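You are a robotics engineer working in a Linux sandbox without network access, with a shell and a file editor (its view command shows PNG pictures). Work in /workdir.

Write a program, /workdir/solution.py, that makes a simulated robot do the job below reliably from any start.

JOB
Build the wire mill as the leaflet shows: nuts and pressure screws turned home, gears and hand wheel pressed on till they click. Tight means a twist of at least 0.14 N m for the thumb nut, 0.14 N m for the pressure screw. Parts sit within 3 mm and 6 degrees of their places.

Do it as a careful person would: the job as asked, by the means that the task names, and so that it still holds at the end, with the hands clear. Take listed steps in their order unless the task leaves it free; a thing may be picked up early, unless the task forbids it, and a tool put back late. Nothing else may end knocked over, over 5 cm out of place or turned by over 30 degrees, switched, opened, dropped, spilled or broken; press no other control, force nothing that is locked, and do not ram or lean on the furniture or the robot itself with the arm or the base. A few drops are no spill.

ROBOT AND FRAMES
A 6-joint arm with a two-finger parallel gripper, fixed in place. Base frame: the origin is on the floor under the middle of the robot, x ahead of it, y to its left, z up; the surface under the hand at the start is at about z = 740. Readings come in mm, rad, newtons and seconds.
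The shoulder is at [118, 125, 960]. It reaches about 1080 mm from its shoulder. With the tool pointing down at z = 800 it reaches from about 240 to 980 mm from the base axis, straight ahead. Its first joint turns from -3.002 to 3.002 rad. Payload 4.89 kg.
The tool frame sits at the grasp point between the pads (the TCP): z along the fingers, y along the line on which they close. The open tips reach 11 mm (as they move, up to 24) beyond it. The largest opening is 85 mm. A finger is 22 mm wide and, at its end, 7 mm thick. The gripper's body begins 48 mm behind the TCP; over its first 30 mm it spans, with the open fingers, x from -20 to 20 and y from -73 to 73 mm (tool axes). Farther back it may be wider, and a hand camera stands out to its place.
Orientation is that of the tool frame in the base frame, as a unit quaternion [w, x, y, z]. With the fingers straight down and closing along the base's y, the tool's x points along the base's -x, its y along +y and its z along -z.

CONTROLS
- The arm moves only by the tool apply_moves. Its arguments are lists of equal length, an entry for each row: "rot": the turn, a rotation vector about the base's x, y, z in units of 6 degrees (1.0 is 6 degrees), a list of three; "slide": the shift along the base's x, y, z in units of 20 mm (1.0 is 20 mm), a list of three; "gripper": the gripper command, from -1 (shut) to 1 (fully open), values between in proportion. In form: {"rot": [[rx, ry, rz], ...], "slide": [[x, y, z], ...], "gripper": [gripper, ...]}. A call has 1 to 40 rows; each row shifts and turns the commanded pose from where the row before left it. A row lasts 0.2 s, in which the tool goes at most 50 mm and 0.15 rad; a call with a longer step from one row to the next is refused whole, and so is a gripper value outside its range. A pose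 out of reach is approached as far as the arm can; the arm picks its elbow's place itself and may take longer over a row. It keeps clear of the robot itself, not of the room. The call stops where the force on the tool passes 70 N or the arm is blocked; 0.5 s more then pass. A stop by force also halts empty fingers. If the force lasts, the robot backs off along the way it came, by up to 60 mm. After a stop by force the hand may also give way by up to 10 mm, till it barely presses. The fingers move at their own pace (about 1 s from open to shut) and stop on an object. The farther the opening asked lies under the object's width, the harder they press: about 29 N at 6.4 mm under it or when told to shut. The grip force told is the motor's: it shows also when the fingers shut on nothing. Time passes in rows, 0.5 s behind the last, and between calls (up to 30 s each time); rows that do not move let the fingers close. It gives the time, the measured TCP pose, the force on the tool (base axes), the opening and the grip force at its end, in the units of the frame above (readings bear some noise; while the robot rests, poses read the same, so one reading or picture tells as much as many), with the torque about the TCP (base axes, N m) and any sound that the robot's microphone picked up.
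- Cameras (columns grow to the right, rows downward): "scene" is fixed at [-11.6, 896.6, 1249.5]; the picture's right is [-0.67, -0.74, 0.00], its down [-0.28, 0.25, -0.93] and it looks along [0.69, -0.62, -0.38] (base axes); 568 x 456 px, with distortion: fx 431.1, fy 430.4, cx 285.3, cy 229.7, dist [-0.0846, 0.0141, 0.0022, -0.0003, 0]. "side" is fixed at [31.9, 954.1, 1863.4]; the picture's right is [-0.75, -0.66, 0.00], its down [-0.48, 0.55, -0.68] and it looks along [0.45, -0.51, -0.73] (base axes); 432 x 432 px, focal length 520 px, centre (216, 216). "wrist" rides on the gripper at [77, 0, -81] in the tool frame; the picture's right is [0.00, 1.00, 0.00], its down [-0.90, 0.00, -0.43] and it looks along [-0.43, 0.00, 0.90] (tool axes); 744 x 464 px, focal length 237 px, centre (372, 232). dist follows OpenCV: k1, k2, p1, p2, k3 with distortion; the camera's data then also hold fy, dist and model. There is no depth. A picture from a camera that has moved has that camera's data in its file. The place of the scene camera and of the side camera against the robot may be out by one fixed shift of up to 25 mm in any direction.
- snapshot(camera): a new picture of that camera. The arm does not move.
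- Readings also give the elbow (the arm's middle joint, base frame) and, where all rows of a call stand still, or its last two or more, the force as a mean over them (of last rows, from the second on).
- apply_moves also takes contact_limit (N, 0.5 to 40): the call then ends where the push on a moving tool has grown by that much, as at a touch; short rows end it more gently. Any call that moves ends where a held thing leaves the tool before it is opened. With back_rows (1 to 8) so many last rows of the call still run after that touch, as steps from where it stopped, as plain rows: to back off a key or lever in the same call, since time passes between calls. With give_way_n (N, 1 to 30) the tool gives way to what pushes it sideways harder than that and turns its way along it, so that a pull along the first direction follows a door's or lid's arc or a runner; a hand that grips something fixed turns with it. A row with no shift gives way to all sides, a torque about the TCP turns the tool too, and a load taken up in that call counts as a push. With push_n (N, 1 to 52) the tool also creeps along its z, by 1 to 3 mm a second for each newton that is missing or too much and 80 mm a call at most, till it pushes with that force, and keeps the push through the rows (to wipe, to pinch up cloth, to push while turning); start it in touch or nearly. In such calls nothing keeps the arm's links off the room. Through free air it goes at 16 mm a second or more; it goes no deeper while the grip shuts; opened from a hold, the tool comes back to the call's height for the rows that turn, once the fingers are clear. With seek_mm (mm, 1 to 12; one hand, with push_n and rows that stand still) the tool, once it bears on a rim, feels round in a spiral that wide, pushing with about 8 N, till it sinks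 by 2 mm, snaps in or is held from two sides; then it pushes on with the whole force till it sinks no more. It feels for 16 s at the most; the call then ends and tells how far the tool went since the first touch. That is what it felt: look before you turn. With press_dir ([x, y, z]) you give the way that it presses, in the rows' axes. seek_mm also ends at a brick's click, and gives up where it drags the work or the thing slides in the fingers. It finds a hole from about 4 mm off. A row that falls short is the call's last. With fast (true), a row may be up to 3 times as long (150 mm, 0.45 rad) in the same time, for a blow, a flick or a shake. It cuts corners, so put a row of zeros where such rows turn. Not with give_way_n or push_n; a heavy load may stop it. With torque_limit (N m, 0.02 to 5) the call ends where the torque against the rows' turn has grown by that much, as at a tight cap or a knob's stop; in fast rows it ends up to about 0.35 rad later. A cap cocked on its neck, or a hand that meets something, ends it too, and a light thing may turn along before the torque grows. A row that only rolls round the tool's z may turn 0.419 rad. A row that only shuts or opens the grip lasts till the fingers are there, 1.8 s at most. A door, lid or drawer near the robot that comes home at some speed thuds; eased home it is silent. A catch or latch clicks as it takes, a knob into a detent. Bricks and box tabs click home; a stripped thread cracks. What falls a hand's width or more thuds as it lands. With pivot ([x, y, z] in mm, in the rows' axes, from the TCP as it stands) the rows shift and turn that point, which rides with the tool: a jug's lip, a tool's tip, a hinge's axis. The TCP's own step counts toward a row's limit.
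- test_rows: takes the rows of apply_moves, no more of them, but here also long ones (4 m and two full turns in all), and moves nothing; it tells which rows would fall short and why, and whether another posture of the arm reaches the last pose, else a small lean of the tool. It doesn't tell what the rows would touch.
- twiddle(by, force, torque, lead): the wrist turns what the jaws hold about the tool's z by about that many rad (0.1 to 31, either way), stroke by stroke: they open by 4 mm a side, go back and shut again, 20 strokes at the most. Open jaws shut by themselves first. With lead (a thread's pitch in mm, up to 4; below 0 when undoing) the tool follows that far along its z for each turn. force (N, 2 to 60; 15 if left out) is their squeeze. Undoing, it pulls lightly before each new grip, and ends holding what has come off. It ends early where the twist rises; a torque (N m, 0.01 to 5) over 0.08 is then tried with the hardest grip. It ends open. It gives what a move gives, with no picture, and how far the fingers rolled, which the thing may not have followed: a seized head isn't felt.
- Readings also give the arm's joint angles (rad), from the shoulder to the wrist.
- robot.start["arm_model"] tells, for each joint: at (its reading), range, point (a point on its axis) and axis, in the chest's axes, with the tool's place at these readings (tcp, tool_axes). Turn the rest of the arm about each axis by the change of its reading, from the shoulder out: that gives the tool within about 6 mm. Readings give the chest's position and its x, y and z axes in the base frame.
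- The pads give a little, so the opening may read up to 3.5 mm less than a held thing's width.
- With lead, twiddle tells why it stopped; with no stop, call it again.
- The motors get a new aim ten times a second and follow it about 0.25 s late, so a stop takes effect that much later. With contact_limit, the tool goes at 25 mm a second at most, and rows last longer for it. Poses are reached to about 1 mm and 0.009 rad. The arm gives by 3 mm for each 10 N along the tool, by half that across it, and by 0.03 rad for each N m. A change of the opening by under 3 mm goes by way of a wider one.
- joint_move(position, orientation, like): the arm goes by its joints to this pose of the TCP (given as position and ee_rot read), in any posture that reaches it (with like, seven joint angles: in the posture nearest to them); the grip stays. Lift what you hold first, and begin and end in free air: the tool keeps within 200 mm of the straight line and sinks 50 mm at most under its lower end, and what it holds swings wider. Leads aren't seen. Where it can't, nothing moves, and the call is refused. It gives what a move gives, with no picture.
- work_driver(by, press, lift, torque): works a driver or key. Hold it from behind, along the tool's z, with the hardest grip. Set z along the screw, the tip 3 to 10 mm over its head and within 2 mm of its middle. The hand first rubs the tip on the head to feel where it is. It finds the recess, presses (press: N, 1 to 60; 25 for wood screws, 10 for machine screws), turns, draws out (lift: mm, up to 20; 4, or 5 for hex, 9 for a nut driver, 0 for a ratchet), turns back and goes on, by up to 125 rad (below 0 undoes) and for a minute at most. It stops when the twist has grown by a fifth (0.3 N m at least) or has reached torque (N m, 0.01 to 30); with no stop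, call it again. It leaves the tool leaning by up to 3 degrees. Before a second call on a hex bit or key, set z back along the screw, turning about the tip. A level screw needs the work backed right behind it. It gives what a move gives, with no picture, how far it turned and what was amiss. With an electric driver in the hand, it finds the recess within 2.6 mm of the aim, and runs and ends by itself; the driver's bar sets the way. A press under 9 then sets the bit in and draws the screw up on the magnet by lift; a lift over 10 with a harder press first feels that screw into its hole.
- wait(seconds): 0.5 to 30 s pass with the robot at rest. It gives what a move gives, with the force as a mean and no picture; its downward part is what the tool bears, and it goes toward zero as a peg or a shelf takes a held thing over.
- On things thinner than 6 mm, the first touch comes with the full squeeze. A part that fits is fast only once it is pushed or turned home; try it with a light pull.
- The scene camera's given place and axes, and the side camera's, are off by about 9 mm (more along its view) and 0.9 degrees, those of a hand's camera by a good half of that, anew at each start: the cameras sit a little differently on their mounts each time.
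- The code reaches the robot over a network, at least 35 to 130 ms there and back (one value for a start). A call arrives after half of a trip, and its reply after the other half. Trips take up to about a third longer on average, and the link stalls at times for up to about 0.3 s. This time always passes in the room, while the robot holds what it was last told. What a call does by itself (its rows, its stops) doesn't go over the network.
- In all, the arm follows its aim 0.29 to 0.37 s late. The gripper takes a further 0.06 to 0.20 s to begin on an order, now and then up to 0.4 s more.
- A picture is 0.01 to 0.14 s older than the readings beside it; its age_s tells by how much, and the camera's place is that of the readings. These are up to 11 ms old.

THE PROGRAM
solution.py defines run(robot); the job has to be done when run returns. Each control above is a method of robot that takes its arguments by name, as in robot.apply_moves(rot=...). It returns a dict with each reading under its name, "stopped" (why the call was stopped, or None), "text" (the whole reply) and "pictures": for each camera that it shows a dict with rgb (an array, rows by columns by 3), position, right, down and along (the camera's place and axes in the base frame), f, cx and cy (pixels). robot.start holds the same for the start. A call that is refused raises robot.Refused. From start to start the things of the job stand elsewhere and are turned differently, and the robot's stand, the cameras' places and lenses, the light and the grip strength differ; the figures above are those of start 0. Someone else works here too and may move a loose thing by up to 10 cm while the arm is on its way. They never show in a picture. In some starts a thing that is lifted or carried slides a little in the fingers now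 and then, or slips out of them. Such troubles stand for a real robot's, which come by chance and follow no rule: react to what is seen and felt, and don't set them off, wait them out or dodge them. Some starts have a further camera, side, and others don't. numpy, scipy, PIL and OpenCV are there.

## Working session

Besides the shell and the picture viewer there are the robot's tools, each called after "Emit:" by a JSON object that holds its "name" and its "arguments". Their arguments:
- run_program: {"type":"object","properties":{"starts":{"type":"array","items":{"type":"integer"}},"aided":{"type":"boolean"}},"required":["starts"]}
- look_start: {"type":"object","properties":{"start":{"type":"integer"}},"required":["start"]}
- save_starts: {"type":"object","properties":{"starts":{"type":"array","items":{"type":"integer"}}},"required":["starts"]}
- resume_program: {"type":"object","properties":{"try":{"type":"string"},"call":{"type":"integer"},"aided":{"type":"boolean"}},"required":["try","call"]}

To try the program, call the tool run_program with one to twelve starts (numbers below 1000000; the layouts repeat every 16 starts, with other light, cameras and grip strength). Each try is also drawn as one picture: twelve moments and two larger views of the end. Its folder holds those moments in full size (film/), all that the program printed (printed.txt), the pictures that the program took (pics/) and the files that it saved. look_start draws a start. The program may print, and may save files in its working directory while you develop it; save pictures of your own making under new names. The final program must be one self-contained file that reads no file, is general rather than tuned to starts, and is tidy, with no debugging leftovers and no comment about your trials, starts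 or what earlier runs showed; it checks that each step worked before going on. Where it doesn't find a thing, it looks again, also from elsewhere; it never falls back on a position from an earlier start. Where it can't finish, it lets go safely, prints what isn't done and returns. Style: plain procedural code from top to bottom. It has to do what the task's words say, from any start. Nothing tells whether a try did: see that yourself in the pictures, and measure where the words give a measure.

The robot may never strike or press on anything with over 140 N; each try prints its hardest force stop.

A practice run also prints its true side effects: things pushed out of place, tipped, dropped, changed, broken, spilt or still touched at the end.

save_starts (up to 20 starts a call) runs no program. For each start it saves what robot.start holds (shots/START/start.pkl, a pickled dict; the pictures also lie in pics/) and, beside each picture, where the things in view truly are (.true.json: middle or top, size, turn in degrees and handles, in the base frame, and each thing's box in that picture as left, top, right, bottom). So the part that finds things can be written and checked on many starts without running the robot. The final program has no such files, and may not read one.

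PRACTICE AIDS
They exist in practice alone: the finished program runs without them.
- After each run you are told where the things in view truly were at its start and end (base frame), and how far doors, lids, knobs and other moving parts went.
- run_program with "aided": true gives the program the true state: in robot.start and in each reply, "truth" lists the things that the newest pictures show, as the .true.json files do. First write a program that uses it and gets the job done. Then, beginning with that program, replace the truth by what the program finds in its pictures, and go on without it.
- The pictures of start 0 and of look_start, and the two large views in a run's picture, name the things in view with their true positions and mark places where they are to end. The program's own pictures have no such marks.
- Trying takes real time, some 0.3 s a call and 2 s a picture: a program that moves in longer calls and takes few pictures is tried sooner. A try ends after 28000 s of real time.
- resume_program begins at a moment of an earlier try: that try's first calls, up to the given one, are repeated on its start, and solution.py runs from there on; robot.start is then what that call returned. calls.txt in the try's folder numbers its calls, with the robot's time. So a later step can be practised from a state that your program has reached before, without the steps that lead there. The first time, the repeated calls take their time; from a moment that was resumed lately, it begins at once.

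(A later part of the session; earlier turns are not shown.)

```bash
cd /workdir && cat src/b_shapes.py src/c_sight.py
```

```text
# ---------------------------------------------------------------- shapes
# A shape is a set of convex solids, with points along its sharp edges and along the axes of its round sides.

TABLE = -12.0
BOARD = np.array([(-195, -380, TABLE), (105, 360, 0)])
BENCH = np.array([(-243, -700, TABLE), (420, 690, TABLE)])


def shape(step=2.5):
    return Bag(step=step, solids=[], outer=[], edges=[], sides=[])


def samples(s, length):
    n = max(1, round(length / s.step))
    return [((i + 0.5) / n, length / n) for i in range(n)]


def line(s, a, b):
    a, way = np.array(a, float), np.subtract(b, a)
    s.edges += [[*(a + u * way), *unit(way), size] for u, size in samples(s, np.linalg.norm(way))]


def arc(s, r, z, at=np.eye(4), start=0, end=360, share=1.0):
    for u, size in samples(s, r * np.radians(end - start)):
        out = turn(Z, start + u * (end - start))
        s.edges.append([*apply(at, r * out[:, 0] + z * Z), *at[:3, :3] @ out[:, 1], size * share])


def corners(low, high):
    return np.array(list(product(*zip(low, high))), float)


def box(s, low, high, edges=True):
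    c = corners(low, high)
    s.solids.append(c)
    for a, b in combinations(c, 2):
        if edges and np.count_nonzero(a - b) == 1:
            line(s, a, b)


def rod(s, r, z0, z1, at=np.eye(4), rims=None):
    ring = np.array([r * turn(Z, a)[:, 0] for a in range(0, 360, 20)])
    s.solids.append(apply(at, np.vstack([ring + z0 * Z, ring + z1 * Z])))
    for z in (z0, z1) if rims is None else rims:
        arc(s, r, z, at)
    s.sides += [[*apply(at, (z0 + u * (z1 - z0)) * Z), *at[:3, 2], side * r, size]
                for u, size in samples(s, z1 - z0) for side in (1, -1)]


def toothed(s, root, tip, z0, z1):
    rod(s, tip, z0, z1, rims=())
    s.solids[-1][:, :2] *= root / tip
    s.outer.append(s.solids[-1] * (tip / root, tip / root, 1))
    for r, z in product((root, tip), (z0, z1)):
        arc(s, r, z, share=0.35)


def planes_of(solids):
    """The faces of convex solids as an array of plane equations, 20 for each solid."""
    return np.array([np.resize(np.unique(ConvexHull(c).equations.round(5), axis=0), (20, 4)) for c in solids])


def surface(solids, step):
    points = []
    for c in solids:
        for a, b, d in c[ConvexHull(c).simplices]:
            n = int(max(np.linalg.norm([b - a, d - a, d - b], axis=1)) / step * 1.5) + 1
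            i, j = np.triu_indices(n + 1)
            points.append(a + np.outer(i / n, b - a) + np.outer((n - j) / n, d - a))
    points = np.vstack(points)
    return points[np.unique((points / step).round(), axis=0, return_index=True)[1]]


def finish(s, **more):
    s.edges, s.sides = np.reshape(s.edges, (-1, 7)), np.reshape(s.sides, (-1, 8))
    solids = s.solids + s.outer
    s.planes, s.bulk = planes_of(s.solids), planes_of(solids)
    s.skin = surface(solids, max(2.5, s.step * 0.6) if s.step < 10 else 40)
    s.hull = np.vstack(solids)[ConvexHull(np.vstack(solids)).vertices]
    s.radius = np.linalg.norm(s.hull, axis=1).max()
    s.sketches, s.probes = {}, s.skin[np.linspace(0, len(s.skin) - 1, 32).astype(int)] * 0.9
    vars(s).update(more)
    return s


def block_shape(height, notches):
    """A slider with an H-shaped plan; notches holds 1 for a half bore on top and -1 for one below."""
    s, h, r = shape(), height / 2, 7.4
    half_bore = pose(R=turn(Y, 90))
    for sx, sy in product((1, -1), (1, -1)):
        plan = np.array([(0, 12.4), (8.5, 12.4), (8.5, 16.8), (11.3, 16.8)]) * (sx, sy)
        box(s, (*plan[1], -h), (*plan[3], h), edges=False)
        for p in plan[1:]:
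            line(s, (*p, -h), (*p, h))
        for side in (1, -1):
            path = [*plan, (11.3 * sx, r * sy * (side in notches))] + [(0, r * sy)] * (side in notches)
            for a, b in zip(path, path[1:]):
                line(s, (*a, side * h), (*b, side * h))
    for side, x in product(notches, (11.3, -11.3)):
        arc(s, r, x, shifted(half_bore, side * (h + 0.4) * Z), 93 - 90 * side - 180, 87 - 90 * side)
    cuts = [(-12.4, 0), (-r, 0), (-5.2, 4.9), (0, 7), (5.2, 4.9), (r, 0), (12.4, 0)]
    for pair in zip(cuts, cuts[1:]):
        s.solids.append(np.array([(x, y, side * (h - depth * (side in notches)))
                                  for x in (11.3, -11.3) for y, depth in pair for side in (1, -1)]))
    return s


def frame_shape():
    s = shape(5)
    box(s, (-53.5, -64, 0), (53.5, 64, 11))
    box(s, (-26, -34, 11), (26, 34, 28))
    for sy in (1, -1):
        box(s, (-13, 34 * sy, 11), (13, 50 * sy, 33.5), edges=False)
        for y in (34, 50):
            line(s, (-13, y * sy, 33.5), (13, y * sy, 33.5))
        for sx in (1, -1):
            box(s, (13 * sx, 34 * sy, 11), (29 * sx, 50 * sy, 110.4))
            r, top = (3, 136) if sx == sy else (2.5, 117.5)
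            rod(s, r, 110.4, top, pose((21 * sx, 42 * sy, 0)), rims=[top])
    return s


def board_shape():
    s = shape(12)
    box(s, BOARD[0], BOARD[1], edges=False)
    mat = [(-192, -377, 0), (102, -377, 0), (102, 357, 0), (-192, 357, 0)]
    for a, b in zip(mat, mat[1:] + mat):
        line(s, a, b)
    return s


def holder_shape(dx, dy, height):
    s = shape(5)
    box(s, (-dx, -dy, 0), (dx, dy, height))
    return s


def leaflet_shape():
    """The leaflet on its stand, with the origin in the middle of its lower edge."""
    s, top = shape(10), turn(Y, -60) @ (303 * X)
    s.solids.append(np.array([p + y * Y for p in (0 * X, 4 * X, top, top + 4 * X) for y in (-214, 214)]))
    box(s, (2, -214, 0), (190, 214, 2), edges=False)
    return s


def pad_edges():
    """Edge rows of the wide open finger pads, in the tool frame."""
    s = shape(2)
    for side in (1, -1):
        line(s, (-7, 42.5 * side, 10.45), (7, 42.5 * side, 10.45))
        for x, y in ((-10.3, 42.5), (10.8, 44.35), (10.8, 49.55)):
            line(s, (x, y * side, -22), (x, y * side, 5))
    return np.array(s.edges)


def nut_shape():
    s = shape(2)
    rod(s, 11.0, -3, 6.8)
    rod(s, 7, -6.8, -3)
    for z in (-6.8, 6.8):
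        arc(s, 3.1, z)
    return s


def plate_shape():
    s = shape(4)
    box(s, (-28.9, -53.7, -10), (28.9, 53.7, -0.4))
    rod(s, 8, -0.4, 21.5)
    rod(s, 4.8, 21.5, 39)
    for x, y, z in product((-21, 0, 21), (-42, 42), (-10, -0.4)):
        arc(s, 3.3 if x else 4.36, z, pose((x, y, 0)))
    return s


def roll_shape(steps):
    """A roll with its gear end along z; steps gives the radius and the end of each seat."""
    s, z = shape(3.5), 54.5
    rod(s, 16, -29, 29)
    rod(s, 7, -54.5, -29)
    rod(s, 7, 29, z)
    for r, end in steps:
        rod(s, r, z, end)
        z = end
    return s


def gear_shape():
    s = shape()
    toothed(s, 15, 17.9, -7, 7)
    for z in (-7, 7):
        arc(s, 5.7, z)
    return s


def wheel_shape():
    s = shape(4)
    rod(s, 35.7, -3.3, 2.7)
    rod(s, 11.1, -6.2, 9.6)
    rod(s, 3.7, 2.7, 22, pose((30.2, 0, 0)), rims=())
    rod(s, 5.2, 22, 36.4, pose((30.2, 0, 0)), rims=[36.4])
    for z in (-6.2, 9.6):
        arc(s, 4.2, z)
    return s


def screw_shape():
    s = shape(3)
    toothed(s, 24.7, 27.2, -5, 5)
    rod(s, 8.9, 5, 6.4, rims=[6.4])
    rod(s, 4, -40.2, -5)
    return s


def pinion_shape():
    s = shape()
    toothed(s, 14.4, 17, -18, -8.3)
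    rod(s, 8.8, -8.3, 19.5)
    rod(s, 4, -28, 28, pose((0, 0, 12.8), turn(Y, 90)))
    arc(s, 5, -18)
    return s


# ---------------------------------------------------------------- the hand

def tip_reach(gap):
    """How far the fingertips stand out beyond the TCP."""
    return np.sqrt(57.1 ** 2 - (gap / 2 - 5) ** 2) - 32.7


def hand_boxes(gap, closed=None):
    """Boxes round the hand as (low, high) corners in the tool frame, taking in the way from gap to closed."""
    closed = gap if closed is None else closed
    inner, h, t = closed / 2, gap / 2, tip_reach(closed)
    finger = [((-11, inner, t - 38), (11, h + 7.3, t)), ((-7.5, inner + 7, t - 38), (7.5, h + 13.7, t - 6.3)),
              ((-14, inner, t - 60), (14, h + 15, t - 38)), ((-14, inner, t - 60), (14, h + 32, t - 43)),
              ((-17, max(inner, 6), -62), (17, min(75, h + 46), t - 58)), ((-19.5, 6, -92), (19.5, 75, -62))]
    other = [((a[0], -b[1], a[2]), (b[0], -a[1], b[2])) for a, b in finger]
    return np.array(other + finger + [((-15, -42, -101), (15, 42, -48)), ((-38, -40, -200), (38, 40, -101)),
                                      ((-54, -18, -118), (-31, 18, -82)), ((37, -16, -125), (97, 16, -82))])


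def carried(planes, T):
    """Plane equations taken along by a pose."""
    normals = planes[..., :3] @ T[:3, :3].T
    return np.concatenate([normals, planes[..., 3:] - (normals @ T[:3, 3])[..., None]], axis=-1)


# ---------------------------------------------------------------- pictures and edges

def view_of(picture):
    """A picture of the wrist camera with what is needed to measure in it."""
    axes = Rotation.from_matrix(np.transpose([picture[k] for k in ("right", "down", "along")])).as_matrix()
    rgb = np.asarray(picture["rgb"], np.uint8)
    tones = cv2.GaussianBlur(np.sqrt(rgb.astype(np.float32) + 8) * 2000, (0, 0), 0.6).astype(np.uint16)
    return Bag(rig=pose(picture["position"], axes), tool=S.mill @ S.tool, rgb=rgb, tones=tones, f=picture["f"],
               centre=np.array([picture["cx"], picture["cy"]]) - 0.5, size=np.array(rgb.shape[1::-1]),
               fingers=[corners(*b) for b in hand_boxes(S.gap)[:-3]])


def snapshot():
    return view_of(S.robot.snapshot(camera="wrist")["pictures"]["wrist"])


def camera(view):
    return inv(S.mill) @ view.rig @ S.mount


def project(view, points):
    """Pixels and depths of points."""
    c = apply(inv(camera(view)), points)
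    depth = np.maximum(c[..., 2], 1.0)
    return c[..., :2] / depth[..., None] * view.f + view.centre, depth


def hidden(planes, points, eye, skin=0.15):
    """Which points have one of the solids between them and the eye."""
    flat = planes.reshape(-1, 4).T.astype(np.float32)
    a = (np.float32(points) @ flat[:3] + flat[3] + np.float32(skin)).reshape(len(points), *planes.shape[:2])
    b = (np.float32(eye - points) @ flat[:3] + np.float32(1e-6)).reshape(a.shape)
    t = -a / np.where(b == 0, np.float32(1e-9), b)
    return (np.where(b < 0, t, 0).max(2) < np.where(b >= 0, t, 1).min(2)).any(1)


def outline(s, eye):
    """The edge points of a shape that an eye sees, in the shape's frame: places, directions and lengths."""
    centre, axis, r = s.sides[:, :3], s.sides[:, 3:6], s.sides[:, 6:7]
    out = eye - centre - axis * np.sum((eye - centre) * axis, axis=1, keepdims=True)
    k = abs(r) / (np.linalg.norm(out, axis=1, keepdims=True) + 1e-9)
    limb = centre + abs(r) * k * unit(out) + r * np.sqrt(abs(1 - k * k)) * np.cross(axis, unit(out))
    rows = np.vstack([s.edges, np.hstack([limb, axis, s.sides[:, 7:]])[k[:, 0] < 1]])
    return rows[~hidden(s.planes, rows[:, :3], eye)]


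def screens(view, centre, radius, but):
    """The solids of the hand and of other things that may hide something round a centre."""
    if not hasattr(view, "planes"):
        view.planes = planes_of(view.fingers)
    eye = camera(view)[:3, 3]
    planes = [carried(view.planes, inv(S.mill) @ view.tool)]
    for thing in S.things:
        if thing is not but and thing.pose is not None:
            p = thing.pose[:3, 3]
            along = np.clip((p - eye) @ unit(centre - eye), 0, np.linalg.norm(centre - eye))
            if np.linalg.norm(eye + along * unit(centre - eye) - p) < radius + thing.shape.radius:
                planes.append(carried(thing.shape.planes, thing.pose))
    return np.vstack(planes)


def seen_edges(s, T, view, but):
    """The rows of outline that show in a view when the shape stands at T."""
    eye = camera(view)[:3, 3]
    rows = outline(s, apply(inv(T), eye))
    uv, depth = project(view, apply(T, rows[:, :3]))
    rows = rows[(depth > 30) & (uv > 4).all(1) & (uv < view.size - 5).all(1)]
    return rows[~hidden(screens(view, T[:3, 3], s.radius, but), apply(T, rows[:, :3]), eye, 0.6)]


def find_edges(view, uv, normal, span):
    """Look across each predicted edge for the real one: its offset in pixels, its contrast and how well it runs."""
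    steps = np.arange(-span - 1, span + 1.01, 0.5)
    along = normal[:, ::-1] * (1, -1)
    grid = uv[:, None, None] + steps[:, None, None] * normal[:, None, None] + [[-1], [0], [1]] * along[:, None, None]
    strip = cv2.remap(view.tones, np.float32(grid).reshape(len(uv), -1, 2), None, cv2.INTER_CUBIC,
                      borderMode=cv2.BORDER_REPLICATE).reshape(len(uv), -1, 3, 3).astype(np.float32) / 100
    mean = (strip[:, :, 0] + strip[:, :, 1] + strip[:, :, 2]) / 3
    slope = np.linalg.norm(mean[:, 2:] - mean[:, :-2], axis=2)
    peaks = slope[:, 1:-1] * ((slope[:, 1:-1] >= slope[:, :-2]) & (slope[:, 1:-1] > slope[:, 2:]))
    i, n = (np.sqrt(peaks) * np.exp(-(steps[2:-2] / span) ** 2)).argmax(1), np.arange(len(uv))
    a, b, c = slope[n, i], slope[n, i + 1], slope[n, i + 2]
    offset = steps[i + 2] + 0.5 * np.clip(0.5 * (a - c) / np.minimum(a - 2 * b + c, -1e-6), -1, 1)
    across = np.linalg.norm(strip[n, i + 2, 2] - strip[n, i + 2, 0], axis=1) / 2
    return offset, peaks[n, i], b * b / (b * b + 4 * across * across + 1e-6)


def measure(view, rows, T, span):
    """Compare edge rows of a shape at T with a view."""
    points = apply(T, rows[:, :3])
    uv, depth = project(view, points)
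    run = (project(view, points + 0.1 * rows[:, 3:6] @ T[:3, :3].T)[0] - uv) * 10
    normal = unit(run[:, ::-1] * (-1, 1))
    offset, contrast, straight = find_edges(view, uv, normal, span)
    R = camera(view)[:3, :3]
    pull = np.c_[normal * view.f, -np.sum(normal * (uv - view.centre), axis=1)] / depth[:, None] @ R.T
    return Bag(points=points, uv=uv, pull=pull, offset=offset, contrast=contrast, straight=straight,
               pixels=np.linalg.norm(run, axis=1) * rows[:, 6])


def nudge(T, step):
    return pose(T[:3, 3] + step[:3], Rotation.from_rotvec(step[3:]).as_matrix() @ T[:3, :3])


def best_step(J, measured, span, gone):
    """The robust least squares step onto measured edges, held back by the way that is gone already."""
    offset, step = np.concatenate([m.offset for m in measured]), np.zeros(len(gone))
    weight = np.concatenate([np.minimum(m.pixels, 5) * m.straight / (1 + 100 / (m.contrast ** 2 + 1e-6))
                             for m in measured])
    for k in (0.6, 0.4, 0.3, 0.2, 0.2):
        JW = J.T * (weight / (1 + ((offset - J @ step) / (k * span)) ** 2))
        step = np.linalg.solve(JW @ J + np.eye(len(gone)), JW @ offset - gone)
    return step


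def fit(s, T, views, spans=(4, 3, 2, 1.5), slack=(5, 5, 5, 15, 15, 15), axes=np.eye(3), but=None):
    """Move a shape onto its edges in the views. slack: how far it may be from T, in mm and degrees along axes."""
    basis, gone = block_diag(axes, axes) * np.r_[slack[:3], np.radians(slack[3:])], np.zeros(6)
    for i, span in enumerate(spans):
        if i % 3 == 0:
            seen = [(view, rows) for view in views for rows in [seen_edges(s, T, view, but)] if len(rows) > 3]
        if not seen:
            break
        measured = [measure(view, rows, T, span) for view, rows in seen]
        J = np.vstack([np.hstack([m.pull, np.cross(m.points - T[:3, 3], m.pull)]) for m in measured])
        step = best_step(J @ basis, measured, span, gone)
        T, gone = nudge(T, basis @ step), gone + step
    return T


def agreement(s, T, views, but=None):
    """How many pixels of a shape's edges should show in the views, and how many of them do."""
    due = found = 0.0
    for view in views:
        rows = seen_edges(s, T, view, but)
        if len(rows):
            m = measure(view, rows, T, 2)
            due += m.pixels.sum()
            found += m.pixels @ (m.straight * m.contrast ** 2 / (m.contrast ** 2 + 25) / (1 + (m.offset / 0.9) ** 4))
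    return due, found


def shares(s, poses, views, but=None):
    """The share of a shape's edges that shows at each of some rival poses; what is hidden counts against a pose."""
    due, found = np.transpose([agreement(s, T, views, but) for T in poses])
    return (found + 0.3 * (due.max() - due)) / (due.max() + 40) * (found > 0.1 * due.max())


# ---------------------------------------------------------------- searching for a shape

SPIRAL = np.array([turn(Z, 137.508 * i) @ turn(Y, np.degrees(np.arccos(1 - (i + 0.5) / 60))) @ Z for i in range(120)])


def sketch(s, k):
    """64 evenly spread edge rows of a shape, as seen from the k-th direction of SPIRAL."""
    if k not in s.sketches:
        rows = outline(s, SPIRAL[k] * max(220, 2 * s.radius))
        total = np.cumsum(rows[:, 6])
        s.sketches[k] = np.c_[rows[np.searchsorted(total, (np.arange(64) + 0.5) / 64 * total[-1]), :6],
                              np.full(64, total[-1] / 64)]
    return s.sketches[k]


def edge_maps(view, middle, half, cell):
    """How much each cell round a pixel looks like an edge, for 8 directions of its normal."""
    size = int(2 * half * cell) + 1
    crop = cv2.warpAffine(view.tones, np.c_[np.eye(2), half * cell - middle], (size, size),
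                          borderMode=cv2.BORDER_REPLICATE).astype(np.float32) / 100
    gx, gy = cv2.Sobel(crop, -1, 1, 0) / 8, cv2.Sobel(crop, -1, 0, 1) / 8
    xx, xy, yy = [cv2.GaussianBlur(g.sum(2), (0, 0), 0.6) for g in (gx * gx, gx * gy, gy * gy)]
    maps, disc = [], np.ones((int(cell / 1.5) * 2 + 1,) * 2, np.uint8)
    for a in np.arange(8) * np.pi / 8:
        c, s = float(np.cos(a)), float(np.sin(a))
        across = c * c * xx + 2 * c * s * xy + s * s * yy
        edge = cv2.GaussianBlur(cv2.dilate(across / (across + 6 * (xx + yy - across) + 40), disc), (0, 0), 0.5 * cell)
        edge = cv2.warpAffine(edge, np.c_[np.eye(2) / cell, [0, 0]], (2 * half + 1,) * 2)
        maps.append(edge - 0.5 * cv2.GaussianBlur(edge, (0, 0), 3) - 0.15)
    return np.array(maps)


def stuff_map(view, middle, half, cell):
    """How much each cell round a pixel stands out from the mat or the table."""
    stuff = np.float32(view.bare * (view.stuff.sum(2) / 255 - 0.7))
    return cv2.warpAffine(stuff, np.c_[np.eye(2) * 2 / cell, half - (middle - 0.5) / cell], (2 * half + 1,) * 2)


def search(s, views, poses, shifts, keep=5):
    """Try every pose with every shift in the views; returns the best few that differ from each other."""
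    poses, scores = np.array(poses), np.zeros((len(poses), len(shifts)), np.float32)
    R, middle = poses[:, :3, :3], poses[:, :3, 3].mean(0)
    for view in views:
        towards = np.einsum("hij,hi->hj", R, camera(view)[:3, 3] - poses[:, :3, 3])
        rows = np.array([sketch(s, k) for k in (towards @ SPIRAL.T).argmax(1)])
        points = np.hstack([rows[..., :3], np.tile(s.probes, (len(R), 1, 1))]) @ R.transpose(0, 2, 1)
        points += poses[:, None, :3, 3]
        uv, (centre, depth) = project(view, points)[0], project(view, middle)
        run = (project(view, points[:, :64] + 0.1 * rows[..., 3:6] @ R.transpose(0, 2, 1))[0] - uv[:, :64]) * 10
        cell = np.clip(s.radius / 16 * view.f / depth, 1, 4)
        cells, moves = (uv - centre) / cell, (project(view, middle + shifts)[0] - centre) / cell
        moves = np.clip(moves, -40, 40).round().astype(int)
        cells = np.clip(cells, -70, 70).round().astype(int)
        half = abs(cells).max() + abs(moves).max() + 1
        n = 2 * half + 1
        inner = stuff_map(view, centre, half, cell) if hasattr(view, "stuff") else np.zeros((n, n), np.float32)
        maps = np.append(edge_maps(view, centre, half, cell), inner)
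        bins = (np.arctan2(run[..., 0], -run[..., 1]) * 8 / np.pi).round().astype(int) % 8
        bins = np.pad(bins, ((0, 0), (0, 32)), constant_values=8)
        index = ((bins * n + cells[..., 1] + half) * n + cells[..., 0] + half).astype(np.int32)
        moves, back = np.unique((moves @ (1, n)).astype(np.int32), return_inverse=True)
        weight = np.pad(np.linalg.norm(run, axis=2) * rows[..., 6], ((0, 0), (0, 32)), "mean")
        weight = np.float32(weight * ((uv > 0) & (uv < view.size)).all(2))
        for h in range(len(poses)):
            scores[h] += (weight[h] @ maps.take(index[h, :, None] + moves))[back]
    best = []
    for h in np.argsort(-scores.max(1)):
        T = shifted(poses[h], shifts[scores[h].argmax()])
        if all(mismatch(s, T, other) > 0.25 * s.radius for other in best):
            best.append(T)
        if len(best) == keep:
            break
    return best


def grid(reach, step, heights=(0,)):
    steps = np.arange(-round(reach / step), round(reach / step) + 1) * step
    return np.array([(x, y, z) for x in steps for y in steps for z in heights if np.hypot(x, y) <= reach + step / 2])


def twin(s, T, near):
    """Of the poses that look the same as T, the one that is turned least from near."""
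    if s.round:
        options = [swing(near[:3, 2], T[:3, :3] @ F[:, 2]) @ near[:3, :3] for F in s.twins]
    else:
        options = [T[:3, :3] @ F for F in s.twins]
    return pose(T[:3, 3], max(options, key=lambda R: np.sum(R * near[:3, :3])))


def mismatch(s, A, B):
    """The farthest that a corner of a shape moves between two poses."""
    return np.linalg.norm(apply(twin(s, A, B), s.hull) - apply(B, s.hull), axis=1).max()
```

```bash
cd /workdir && cat src/e_parts.py src/f_survey.py
```

```text
# ---------------------------------------------------------------- the parts and how they may lie

def distinct(s, rotations, degrees):
    """Those of the rotations that make the shape look different from each other."""
    kept = np.zeros((0, 3, 3))
    for R in rotations:
        same = R @ np.array(s.twins)
        close = kept[:, :, 2] @ same[:, :, 2].T if s.round else (np.einsum("aij,bij->ab", kept, same) - 1) / 2
        if not (close > np.cos(np.radians(degrees))).any():
            kept = np.concatenate([kept, R[None]])
    return kept


def rests(s):
    """The directions in a shape that point up when it lies still on a level surface."""
    ups = []
    for up in -np.unique(ConvexHull(s.hull).equations[:, :3].round(4), axis=0):
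        near = np.array([swing(Z, up) @ turn(Z, a) @ turn(X, 5) @ Z for a in range(0, 360, 30)] + [unit(up)])
        heights = ((s.mass - s.hull) @ near.T).max(0)
        if heights[-1] < heights.min() + 0.02:
            ups.append(unit(up))
    return np.array(ups)


def pinch(width, us, vs, azimuths=(0,), spin=1):
    """Ways to close the fingers across a part's z: the pads touch at the places (u, v), with v along z."""
    return Bag(width=width, patch=np.array(list(product(us, vs)), float), spin=spin,
               frames=[turn(Z, a - 90) for a in azimuths])


def across(radius, z0, z1):
    return pinch(2 * radius, [0], np.linspace(z0, z1, 9), range(0, 180, 30), 8)


def end_on(width, us, vs):
    """The way to close the fingers along a part's z: the pads touch at the places (x, y)."""
    return Bag(**vars(pinch(width, us, vs)) | {"frames": [turn(X, -90)]})


def block_pinches(height):
    zs = np.linspace(1 - height / 2, height / 2 - 1, 7)
    return [pinch(22.6, (-15, -12, -9, 9, 12, 15), zs), pinch(33.6, (-10, 10), zs, [90]),
            end_on(height, range(-10, 11, 4), (-12, -9, 9, 12))]


def kind(s, colour, twins, pinches, round=False, flip=None):
    """A sort of part. Turned over about the height flip, it looks almost the same."""
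    finish(s, colour=colour, round=round, twins=[HALF_TURNS[i] for i in twins], pinches=pinches,
           enough=0.2 if s.outer else 0.3, flips=[] if flip is None else [pose(2 * flip * Z, turn(X, 180))],
           mass=np.average([c.mean(0) for c in s.solids], axis=0, weights=[ConvexHull(c).volume for c in s.solids]))
    s.rests = rests(s)
    s.flat = distinct(s, [turn(Z, yaw) @ swing(up, Z) for up in s.rests for yaw in range(0, 360, 10)], 7)
    return s


def gear_kind():
    return kind(gear_shape(), "grey", [0, 2], [across(16, -7, 7), end_on(14, (-12, -7, 7, 12), (-7, 0, 7))], True)


KINDS = {"bearing": kind(block_shape(16.8, [1]), "gold", [0, 1], block_pinches(16.8), flip=0),
         "red block": kind(block_shape(32.5, [1, -1]), "red", [0, 1, 2, 3], block_pinches(32.5)),
         "black block": kind(block_shape(22.8, [-1]), "grey", [0, 1], block_pinches(22.8), flip=0),
         "top plate": kind(plate_shape(), "blue", [0, 1],
                           [across(8, 0, 21), pinch(57.8, range(-20, 21, 4), (-9, -5, -1))]),
         "pinion": kind(pinion_shape(), "gold", [0, 1],
                        [across(8.8, -8, 19), across(15, -18, -8.5), pinch(56, (-3, 0, 3), (10, 13, 16))]),
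         "thumb nut": kind(nut_shape(), "gold", [0],
                           [across(11, -3, 6.8), end_on(13.6, (-5, 5), (-4, 0, 4))], True, flip=1.9),
         "pressure screw": kind(screw_shape(), "grey", [0], [across(25, -5, 5)], True),
         "grooved roll": kind(roll_shape([(5.4, 72.9), (3.8, 90)]), "grey", [0], [across(16, -20, 20)], True),
         "plain roll": kind(roll_shape([(5.4, 69)]), "grey", [0], [across(16, -20, 20)], True),
         "white gear": gear_kind(),
         "black gear": gear_kind(),
         "hand wheel": kind(wheel_shape(), "grey", [0], [across(36, -4, 4)])}


def ground(points):
    """The height of the board or the table under points."""
    return np.where(within(points, BOARD), 0.0, TABLE)


def lowest(s, R):
    return (s.hull @ R[2]).min()


def levelled(s, T):
    """The same pose of a round shape, spun so that its x is level."""
    if not s.round or abs(T[2, 2]) > 0.999:
        return T
    x = unit(np.cross(Z, T[:3, 2]))
    return pose(T[:3, 3], np.c_[x, np.cross(T[:3, 2], x), T[:3, 2]])


def standing(s, R, xy, level):
    return pose((xy[0], xy[1], level - lowest(s, R)), R)


def lying_flat(s, T, within):
    """The pose nearest to T in which the shape rests level on the board or the table, if one is that near."""
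    ups = s.rests @ T[:3, :3].T
    up = ups[ups[:, 2].argmax()]
    if s.round:
        side = unit(np.cross(Z, T[:3, 2]) + 1e-6)
        leans = np.degrees(np.arccos(np.clip(s.rests[:, 2], -1, 1))) - angle(T[:3, 2], Z)
        up = turn(side, -leans[abs(leans).argmin()]) @ Z
    R = swing(up, Z) @ T[:3, :3]
    for level in (0, TABLE):
        flat = standing(s, R, T[:2, 3], level)
        if mismatch(s, flat, T) < within:
            return flat
    return None


def tipped(s, T):
    """The pose in which a shape comes to rest when it is let go at T on the mat."""
    flat, pivot = lying_flat(s, T, np.inf), s.hull[(s.hull @ T[2, :3]).argmin()]
    return levelled(s, shifted(flat, (apply(T, pivot) - apply(flat, pivot)) * (1, 1, 0)))


def tilted_guesses(s, xy):
    """Poses that lean on a rim of the board, if one is near."""
    poses = []
    for (axis, out), (side, sign) in product(enumerate((X, Y)), enumerate((-1, 1))):
        if abs(xy[axis] - BOARD[side, axis] - 8 * sign) < s.radius + 4:
            poses += [standing(s, turn(np.cross(Z, sign * out), lean) @ R, xy, TABLE)
                      for lean in (18, 31, 44) for R in s.flat if s.round or abs(R[2, 2]) > 0.9]
    return poses


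def judge(s, T, views, but):
    """How well the views and the ground bear out a pose: a score that grows with the evidence, and a share."""
    due, found = agreement(s, T, views, but)
    points = apply(T, s.skin)
    sunk = min((ground(points) - points[:, 2]).max(), max(TABLE - points[:, 2].min(), buried(points)))
    doubt = (0.3 + 0.7 * ramp(filled(s, T, views), 0.1, 0.75)) / (1 + (max(0.0, sunk - 1) / 3) ** 2)
    doubt *= ramp(clash(s, T, but), 0.5, 0.15) * ramp(behind_leaflet(points, 0).mean(), 0.6, 0.3)
    return found * doubt - 0.35 * due, found * doubt / (due + 40)


def behind_leaflet(points, margin):
    p = apply(inv(S.leaflet.pose), points)
    return (p[..., 0] > -margin) & (abs(p[..., 1]) < 214 + 9 * margin)


def clash(s, T, but):
    """The share of a shape's inside that other parts take up."""
    inside = np.zeros(len(s.probes), bool)
    for thing in S.things:
        if thing is not but and not thing.fixed and thing.pose is not None and apart(thing.pose, T)[0] < 80:
            planes, points = thing.shape.bulk, apply(inv(thing.pose) @ T, s.probes)
            inside |= ((planes[..., :3] @ points.T + planes[..., 3:]).max(1) < 0).any(0)
    return inside.mean()


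def filled(s, T, views):
    """The share of a shape's inside that stands out from the mat or the table in the views."""
    stuff = total = 3.0
    for view in [view for view in views if hasattr(view, "stuff")]:
        index, inside = pixels_of(view, apply(T, s.probes))
        index = index[inside & view.bare.take(index)]
        stuff, total = stuff + view.stuff.reshape(-1, 4)[index].sum() / 255, total + len(index)
    return stuff / total


def buried(points):
    """How deep points reach into the board."""
    return np.minimum(points - (BOARD[0] - 50 * Z), BOARD[1] - points).min(1).max()


def settle(s, T, views, but=None, spans=(5, 4, 3, 2, 1.5)):
    """Fit a pose to the views, lying flat where that is as good. Returns its score, its share and the pose."""
    T = fit(s, T, views, spans, but=but)
    free, flat = (*judge(s, T, views, but), T), lying_flat(s, T, 3.0)
    if flat is None:
        return free
    flat = fit(s, flat, views, (2, 1.5), (3, 3, 1e-3, 1e-3, 1e-3, 10), but=but)
    score, share = judge(s, flat, views, but)
    return (max(score, free[0]), share, flat) if share > free[1] - 0.04 else free


def best_views(views, p, n, but=None):
    """The n views that show a place largest and from different sides."""
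    marks, options, chosen = p + grid(10, 10), [], []
    for view in views:
        eye, (uv, depth) = camera(view)[:3, 3], project(view, marks)
        clear = (uv > 12).all(1) & (uv < view.size - 12).all(1) & (depth > 40)
        if clear.mean() > 0.6:
            clear &= ~hidden(screens(view, p, 12, but), marks, eye)
            options.append([clear.mean() ** 3 / np.linalg.norm(eye - p), unit(eye - p), view, clear.mean()])
    options = [option for option in options if option[3] > 0.5]
    while options and len(chosen) < n:
        options.sort(key=lambda option: option[0])
        _, direction, view, _ = options.pop()
        chosen.append(view)
        for option in options:
            option[0] *= min(1, 0.5 + angle(option[1], direction) / 50)
    return chosen


def identify(s, p, views, anyhow=False, but=None):
    """The best pose for a shape near a point, as settle gives it. anyhow tries all turns and heights."""
    reach, step = 10 + s.radius / 8, s.radius / 11
    if anyhow:
        turns = distinct(s, [swing(up, Z) if yaw == 0 else turn(Z, yaw) @ swing(up, Z)
                             for up in SPIRAL for yaw in range(0, 360, 18)], 14)
        groups = [([pose(p, R) for R in turns], grid(reach - 2, 1.4 * step, np.arange(-3, 4) * 1.4 * step))]
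    else:
        levels = np.unique(ground(p + grid(reach + 6, 4)))
        groups = [([standing(s, R, p, 0) for R in s.flat], grid(reach, step, levels)),
                  (tilted_guesses(s, p), grid(reach, step))]
    ranked, best = [search(s, views[:3], poses, shifts, 10) for poses, shifts in groups if poses], None
    for rank in range(10):
        for result in [settle(s, guesses[rank], views, but) for guesses in ranked if rank < len(guesses)]:
            best = result if best is None or result[0] > best[0] else best
        if rank > 1 and not 0.7 * s.enough < best[1] < 1.8 * s.enough:
            break
    flipped = [settle(s, standing(s, T[:3, :3], T[:2, 3], best[2][2, 3] + lowest(s, best[2][:3, :3])), views, but)
               for T in [best[2] @ F for F in s.flips]]
    return max([best, *flipped], key=lambda result: result[0])


# ---------------------------------------------------------------- what stands out from the mat and the table

COLOURS = ["gold", "red", "blue", "grey"]
HOLDERS = [(55, -290, 18, 70, 28), (-50, -330, 4, 4, 12), (-150, -285, 21, 14, 8.4), (-150, -345, 21, 14, 8.4),
           (-63, -221, 33, 11, 12), *[(x, y, 22, 5, 12) for x in (-145, -75) for y in (251, 299)]]


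def ramp(value, zero, one):
    return np.clip((value - zero) / (one - zero), 0, 1)


def within(points, bounds, margin=0.0):
    return ((points[..., :2] > bounds[0, :2] - margin) & (points[..., :2] < bounds[1, :2] + margin)).all(-1)


def cover(view, solids):
    """The pixels that convex solids cover, in the view at half size."""
    mask = np.zeros(view.size[::-1] // 2, np.uint8)
    for solid in solids:
        uv, depth = project(view, solid)
        if depth.max() > 20:
            cv2.fillConvexPoly(mask, cv2.convexHull(np.clip(uv / 2, -9000, 9000).astype(np.int32)), 1)
    return cv2.dilate(mask, np.ones((3, 3), np.uint8)) > 0


def solids_of(thing):
    return [apply(thing.pose, solid) for solid in thing.shape.solids + thing.shape.outer]


def study(view):
    """Work out where a view shows bare mat or table, and how much of each colour stands out from them."""
    C, small = camera(view), cv2.resize(view.rgb, None, fx=0.5, fy=0.5, interpolation=cv2.INTER_AREA)
    v, u = np.indices(small.shape[:2]) * 2 + 0.5 - view.centre[::-1, None, None]
    rays = np.dstack([u, v, np.full(u.shape, view.f)]) @ C[:3, :3].T
    top, low = [C[:3, 3] + rays * ((z - C[2, 3]) / np.minimum(rays[..., 2:], -1e-3)) for z in (0, TABLE)]
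    view.clear = ~cover(view, [apply(inv(S.mill) @ view.tool, c) for c in view.fingers])
    free = view.clear & ~cover(view, [c for thing in S.things if thing.fixed for c in solids_of(thing)])
    mat = free & within(top, BOARD, -5)
    table = free & within(low, BENCH) & ~within(top, BOARD, 2) & ~within(low, BOARD, 3)
    r, g, b = np.log(small.astype(np.float32) + 6).transpose(2, 0, 1)
    tint, odd = np.dstack([g, g - b, r - g]), np.zeros(g.shape, np.float32)
    if mat.sum() > 2000:
        S.grey = np.median(tint[mat], axis=0)
    for region in [region for region in (mat, table) if region.sum() > 200]:
        usual = np.median(tint[region], axis=0)
        plain = (region & (abs(tint - usual) < (0.45, 0.16, 0.1)).all(2))[..., None]
        sums = cv2.resize(np.float32(np.dstack([tint - usual, g * 0 + 1]) * plain), None, fx=0.25, fy=0.25,
                          interpolation=cv2.INTER_AREA)
        sums = cv2.resize(cv2.GaussianBlur(sums, (0, 0), 3), g.shape[::-1])
        d = tint - usual - sums[..., :3] / (sums[..., 3:] + 0.02)
        d /= np.dstack([np.where(d[..., 0] < 0, 0.5, 0.25), g * 0 + 0.2, g * 0 + 0.13])
        odd += region * ramp(np.linalg.norm(d, axis=2), 0.5, 1.2)
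    light, yellow, reddish = (tint - S.grey).transpose(2, 0, 1)
    red = ramp(reddish - 0.2 * yellow, 0.35, 0.55)
    blue = ramp(-reddish - 0.3 * yellow, 0.15, 0.35)
    gold = ramp(yellow + 0.15 * light, 0.2, 0.45) * (1 - red)
    view.bare, view.pale = mat | table, np.uint8(255 * ramp(yellow, 0.25, 0.12) * ramp(light, -0.1, 0.2))
    view.stuff = np.uint8(255 * odd[..., None] * np.dstack([gold, red, blue, np.maximum(0, 1 - gold - red - blue)]))


def pixels_of(view, points):
    """Flat indices of points in the view at half size, and which of them lie in it."""
    uv, depth = project(view, points)
    inside = (depth > 30) & (uv > 0).all(-1) & (uv < view.size - 1).all(-1)
    return ((uv / 2 + 0.25).astype(np.int32) * inside[..., None]) @ (1, view.size[0] // 2), inside


def find_leaflet(views):
    """The place of the leaflet, from where pale paper borders on the table."""
    top = turn(Y, -60) @ X
    edge = [(0 * X + y * Y, top) for y in range(-200, 201, 20)]
    edge += [(along * top + 212 * side * Y, -side * Y) for along in range(10, 120, 15) for side in (1, -1)]
    probes = np.array([[p + 3 * inward, p - 5 * inward] for p, inward in edge])
    best = pose((175, 0, TABLE))
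    for step, reach in ((4, 60), (1, 4)):
        poses = [pose(best[:3, 3] + (x, 2 * y, 0), turn(Z, a) @ best[:3, :3]) for x, y, _ in grid(reach, step)
                 for a in np.arange(-reach, reach + 1, 1.5 * step) / 3 if abs(y) < 36]
        points, score = np.array([apply(T, probes) for T in poses], np.float32), 0
        for view in views:
            index, inside = pixels_of(view, points)
            pale = view.pale.take(index).astype(np.int16)
            score = score + ((pale[..., 0] - pale[..., 1]) * (inside & view.clear.take(index)).all(-1)).sum(1)
        best = poses[score.argmax()]
    return best


def votes(views, points):
    """For each point, how much of each colour that no known thing accounts for shows there in the views."""
    total, weights = np.zeros((len(points), 4), np.float32), np.full(len(points), 0.5, np.float32)
    for view in views:
        known = cover(view, [c for t in S.things if t.pose is not None and not t.fixed for c in solids_of(t)])
        index, inside = pixels_of(view, points)
        near = np.minimum(1, (260 / np.linalg.norm(points - camera(view)[:3, 3], axis=1)) ** 2)
        weight = near * inside * (view.bare & ~known).take(index)
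        total += weight[:, None] * view.stuff.reshape(-1, 4)[index] / 255
        weights += weight
    return total / weights[:, None]


def add_thing(name, s, T, fixed=False):
    S.things.append(Bag(name=name, shape=s, pose=T, fixed=fixed, built=s is FRAME))
    return S.things[-1]


def missing():
    return [thing for thing in S.things if thing.pose is None]


def loose():
    return [thing for thing in S.things if thing.pose is not None and not thing.fixed and not thing.built]


def brightness(T, views):
    """How light the views are at the middle of a pose, against the mat."""
    spots = [(view.rgb, *project(view, T[:3, 3])[0].astype(int)) for view in views]
    return np.log(np.mean([rgb[v - 4:v + 5, u - 4:u + 5].mean() for rgb, u, v in spots]) + 6) - S.grey[0]


def find_parts(views, centre=np.zeros(3), reach=700, anyhow=False):
    """Give a pose to those of the missing parts that the views show within reach of a centre."""
    xs, ys = np.arange(-240, 260, 4.0), np.arange(-560, 520, 4.0)
    floor = np.stack(np.broadcast_arrays(xs[:, None], ys, 0), axis=-1)
    floor[..., 2] = ground(floor)
    points = floor + np.multiply.outer((8, 20, 40), Z)[:, None, None]
    allowed = (np.linalg.norm(floor - centre * (1, 1, 0), axis=2) < reach) & ~behind_leaflet(floor, 6)
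    tally, stale, strays = np.zeros((*points.shape[:3], 4), np.float32), allowed, 0
    while missing() and strays < 8:
        tally[:, stale] = votes(views, points[:, stale].reshape(-1, 3)).reshape(3, -1, 4)
        wanted = [any(thing.shape.colour == colour for thing in missing()) for colour in COLOURS]
        smooth = np.array([cv2.GaussianBlur(level, (0, 0), 1.3) for level in tally]) * wanted * allowed[..., None]
        level, i, j, colour = np.unravel_index(smooth.argmax(), smooth.shape)
        if smooth.max() < 0.25:
            return
        results = []
        for thing in {t.name: t for t in missing() if t.shape.colour == COLOURS[colour]}.values():
            p, s = points[level, i, j], thing.shape
            for _ in range(4):
                weight = tally[..., colour] ** 4 * (np.linalg.norm(points - p, axis=-1) < s.radius + 2)
                p = np.tensordot(weight, points, 3) / weight.sum()
            chosen = best_views(views, p, 4)
            if chosen:
                score, share, T = identify(s, p, chosen, anyhow)
                shade = {"white gear": 1, "black gear": -1}.get(thing.name, 0) * brightness(T, chosen)
                results.append((score + shade, share, T, thing))
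        _, share, T, thing = max(results, key=lambda result: result[0], default=(0, 0, None, None))
        gone = np.linalg.norm(floor - floor[i, j], axis=2)
        note('find', thing and thing.name, share, smooth.max(), T)
        if thing and share > thing.shape.enough:
            thing.pose = levelled(thing.shape, T)
        else:
            allowed, strays = allowed & (gone > 22), strays + 1
        stale = allowed & (gone < 130)
```

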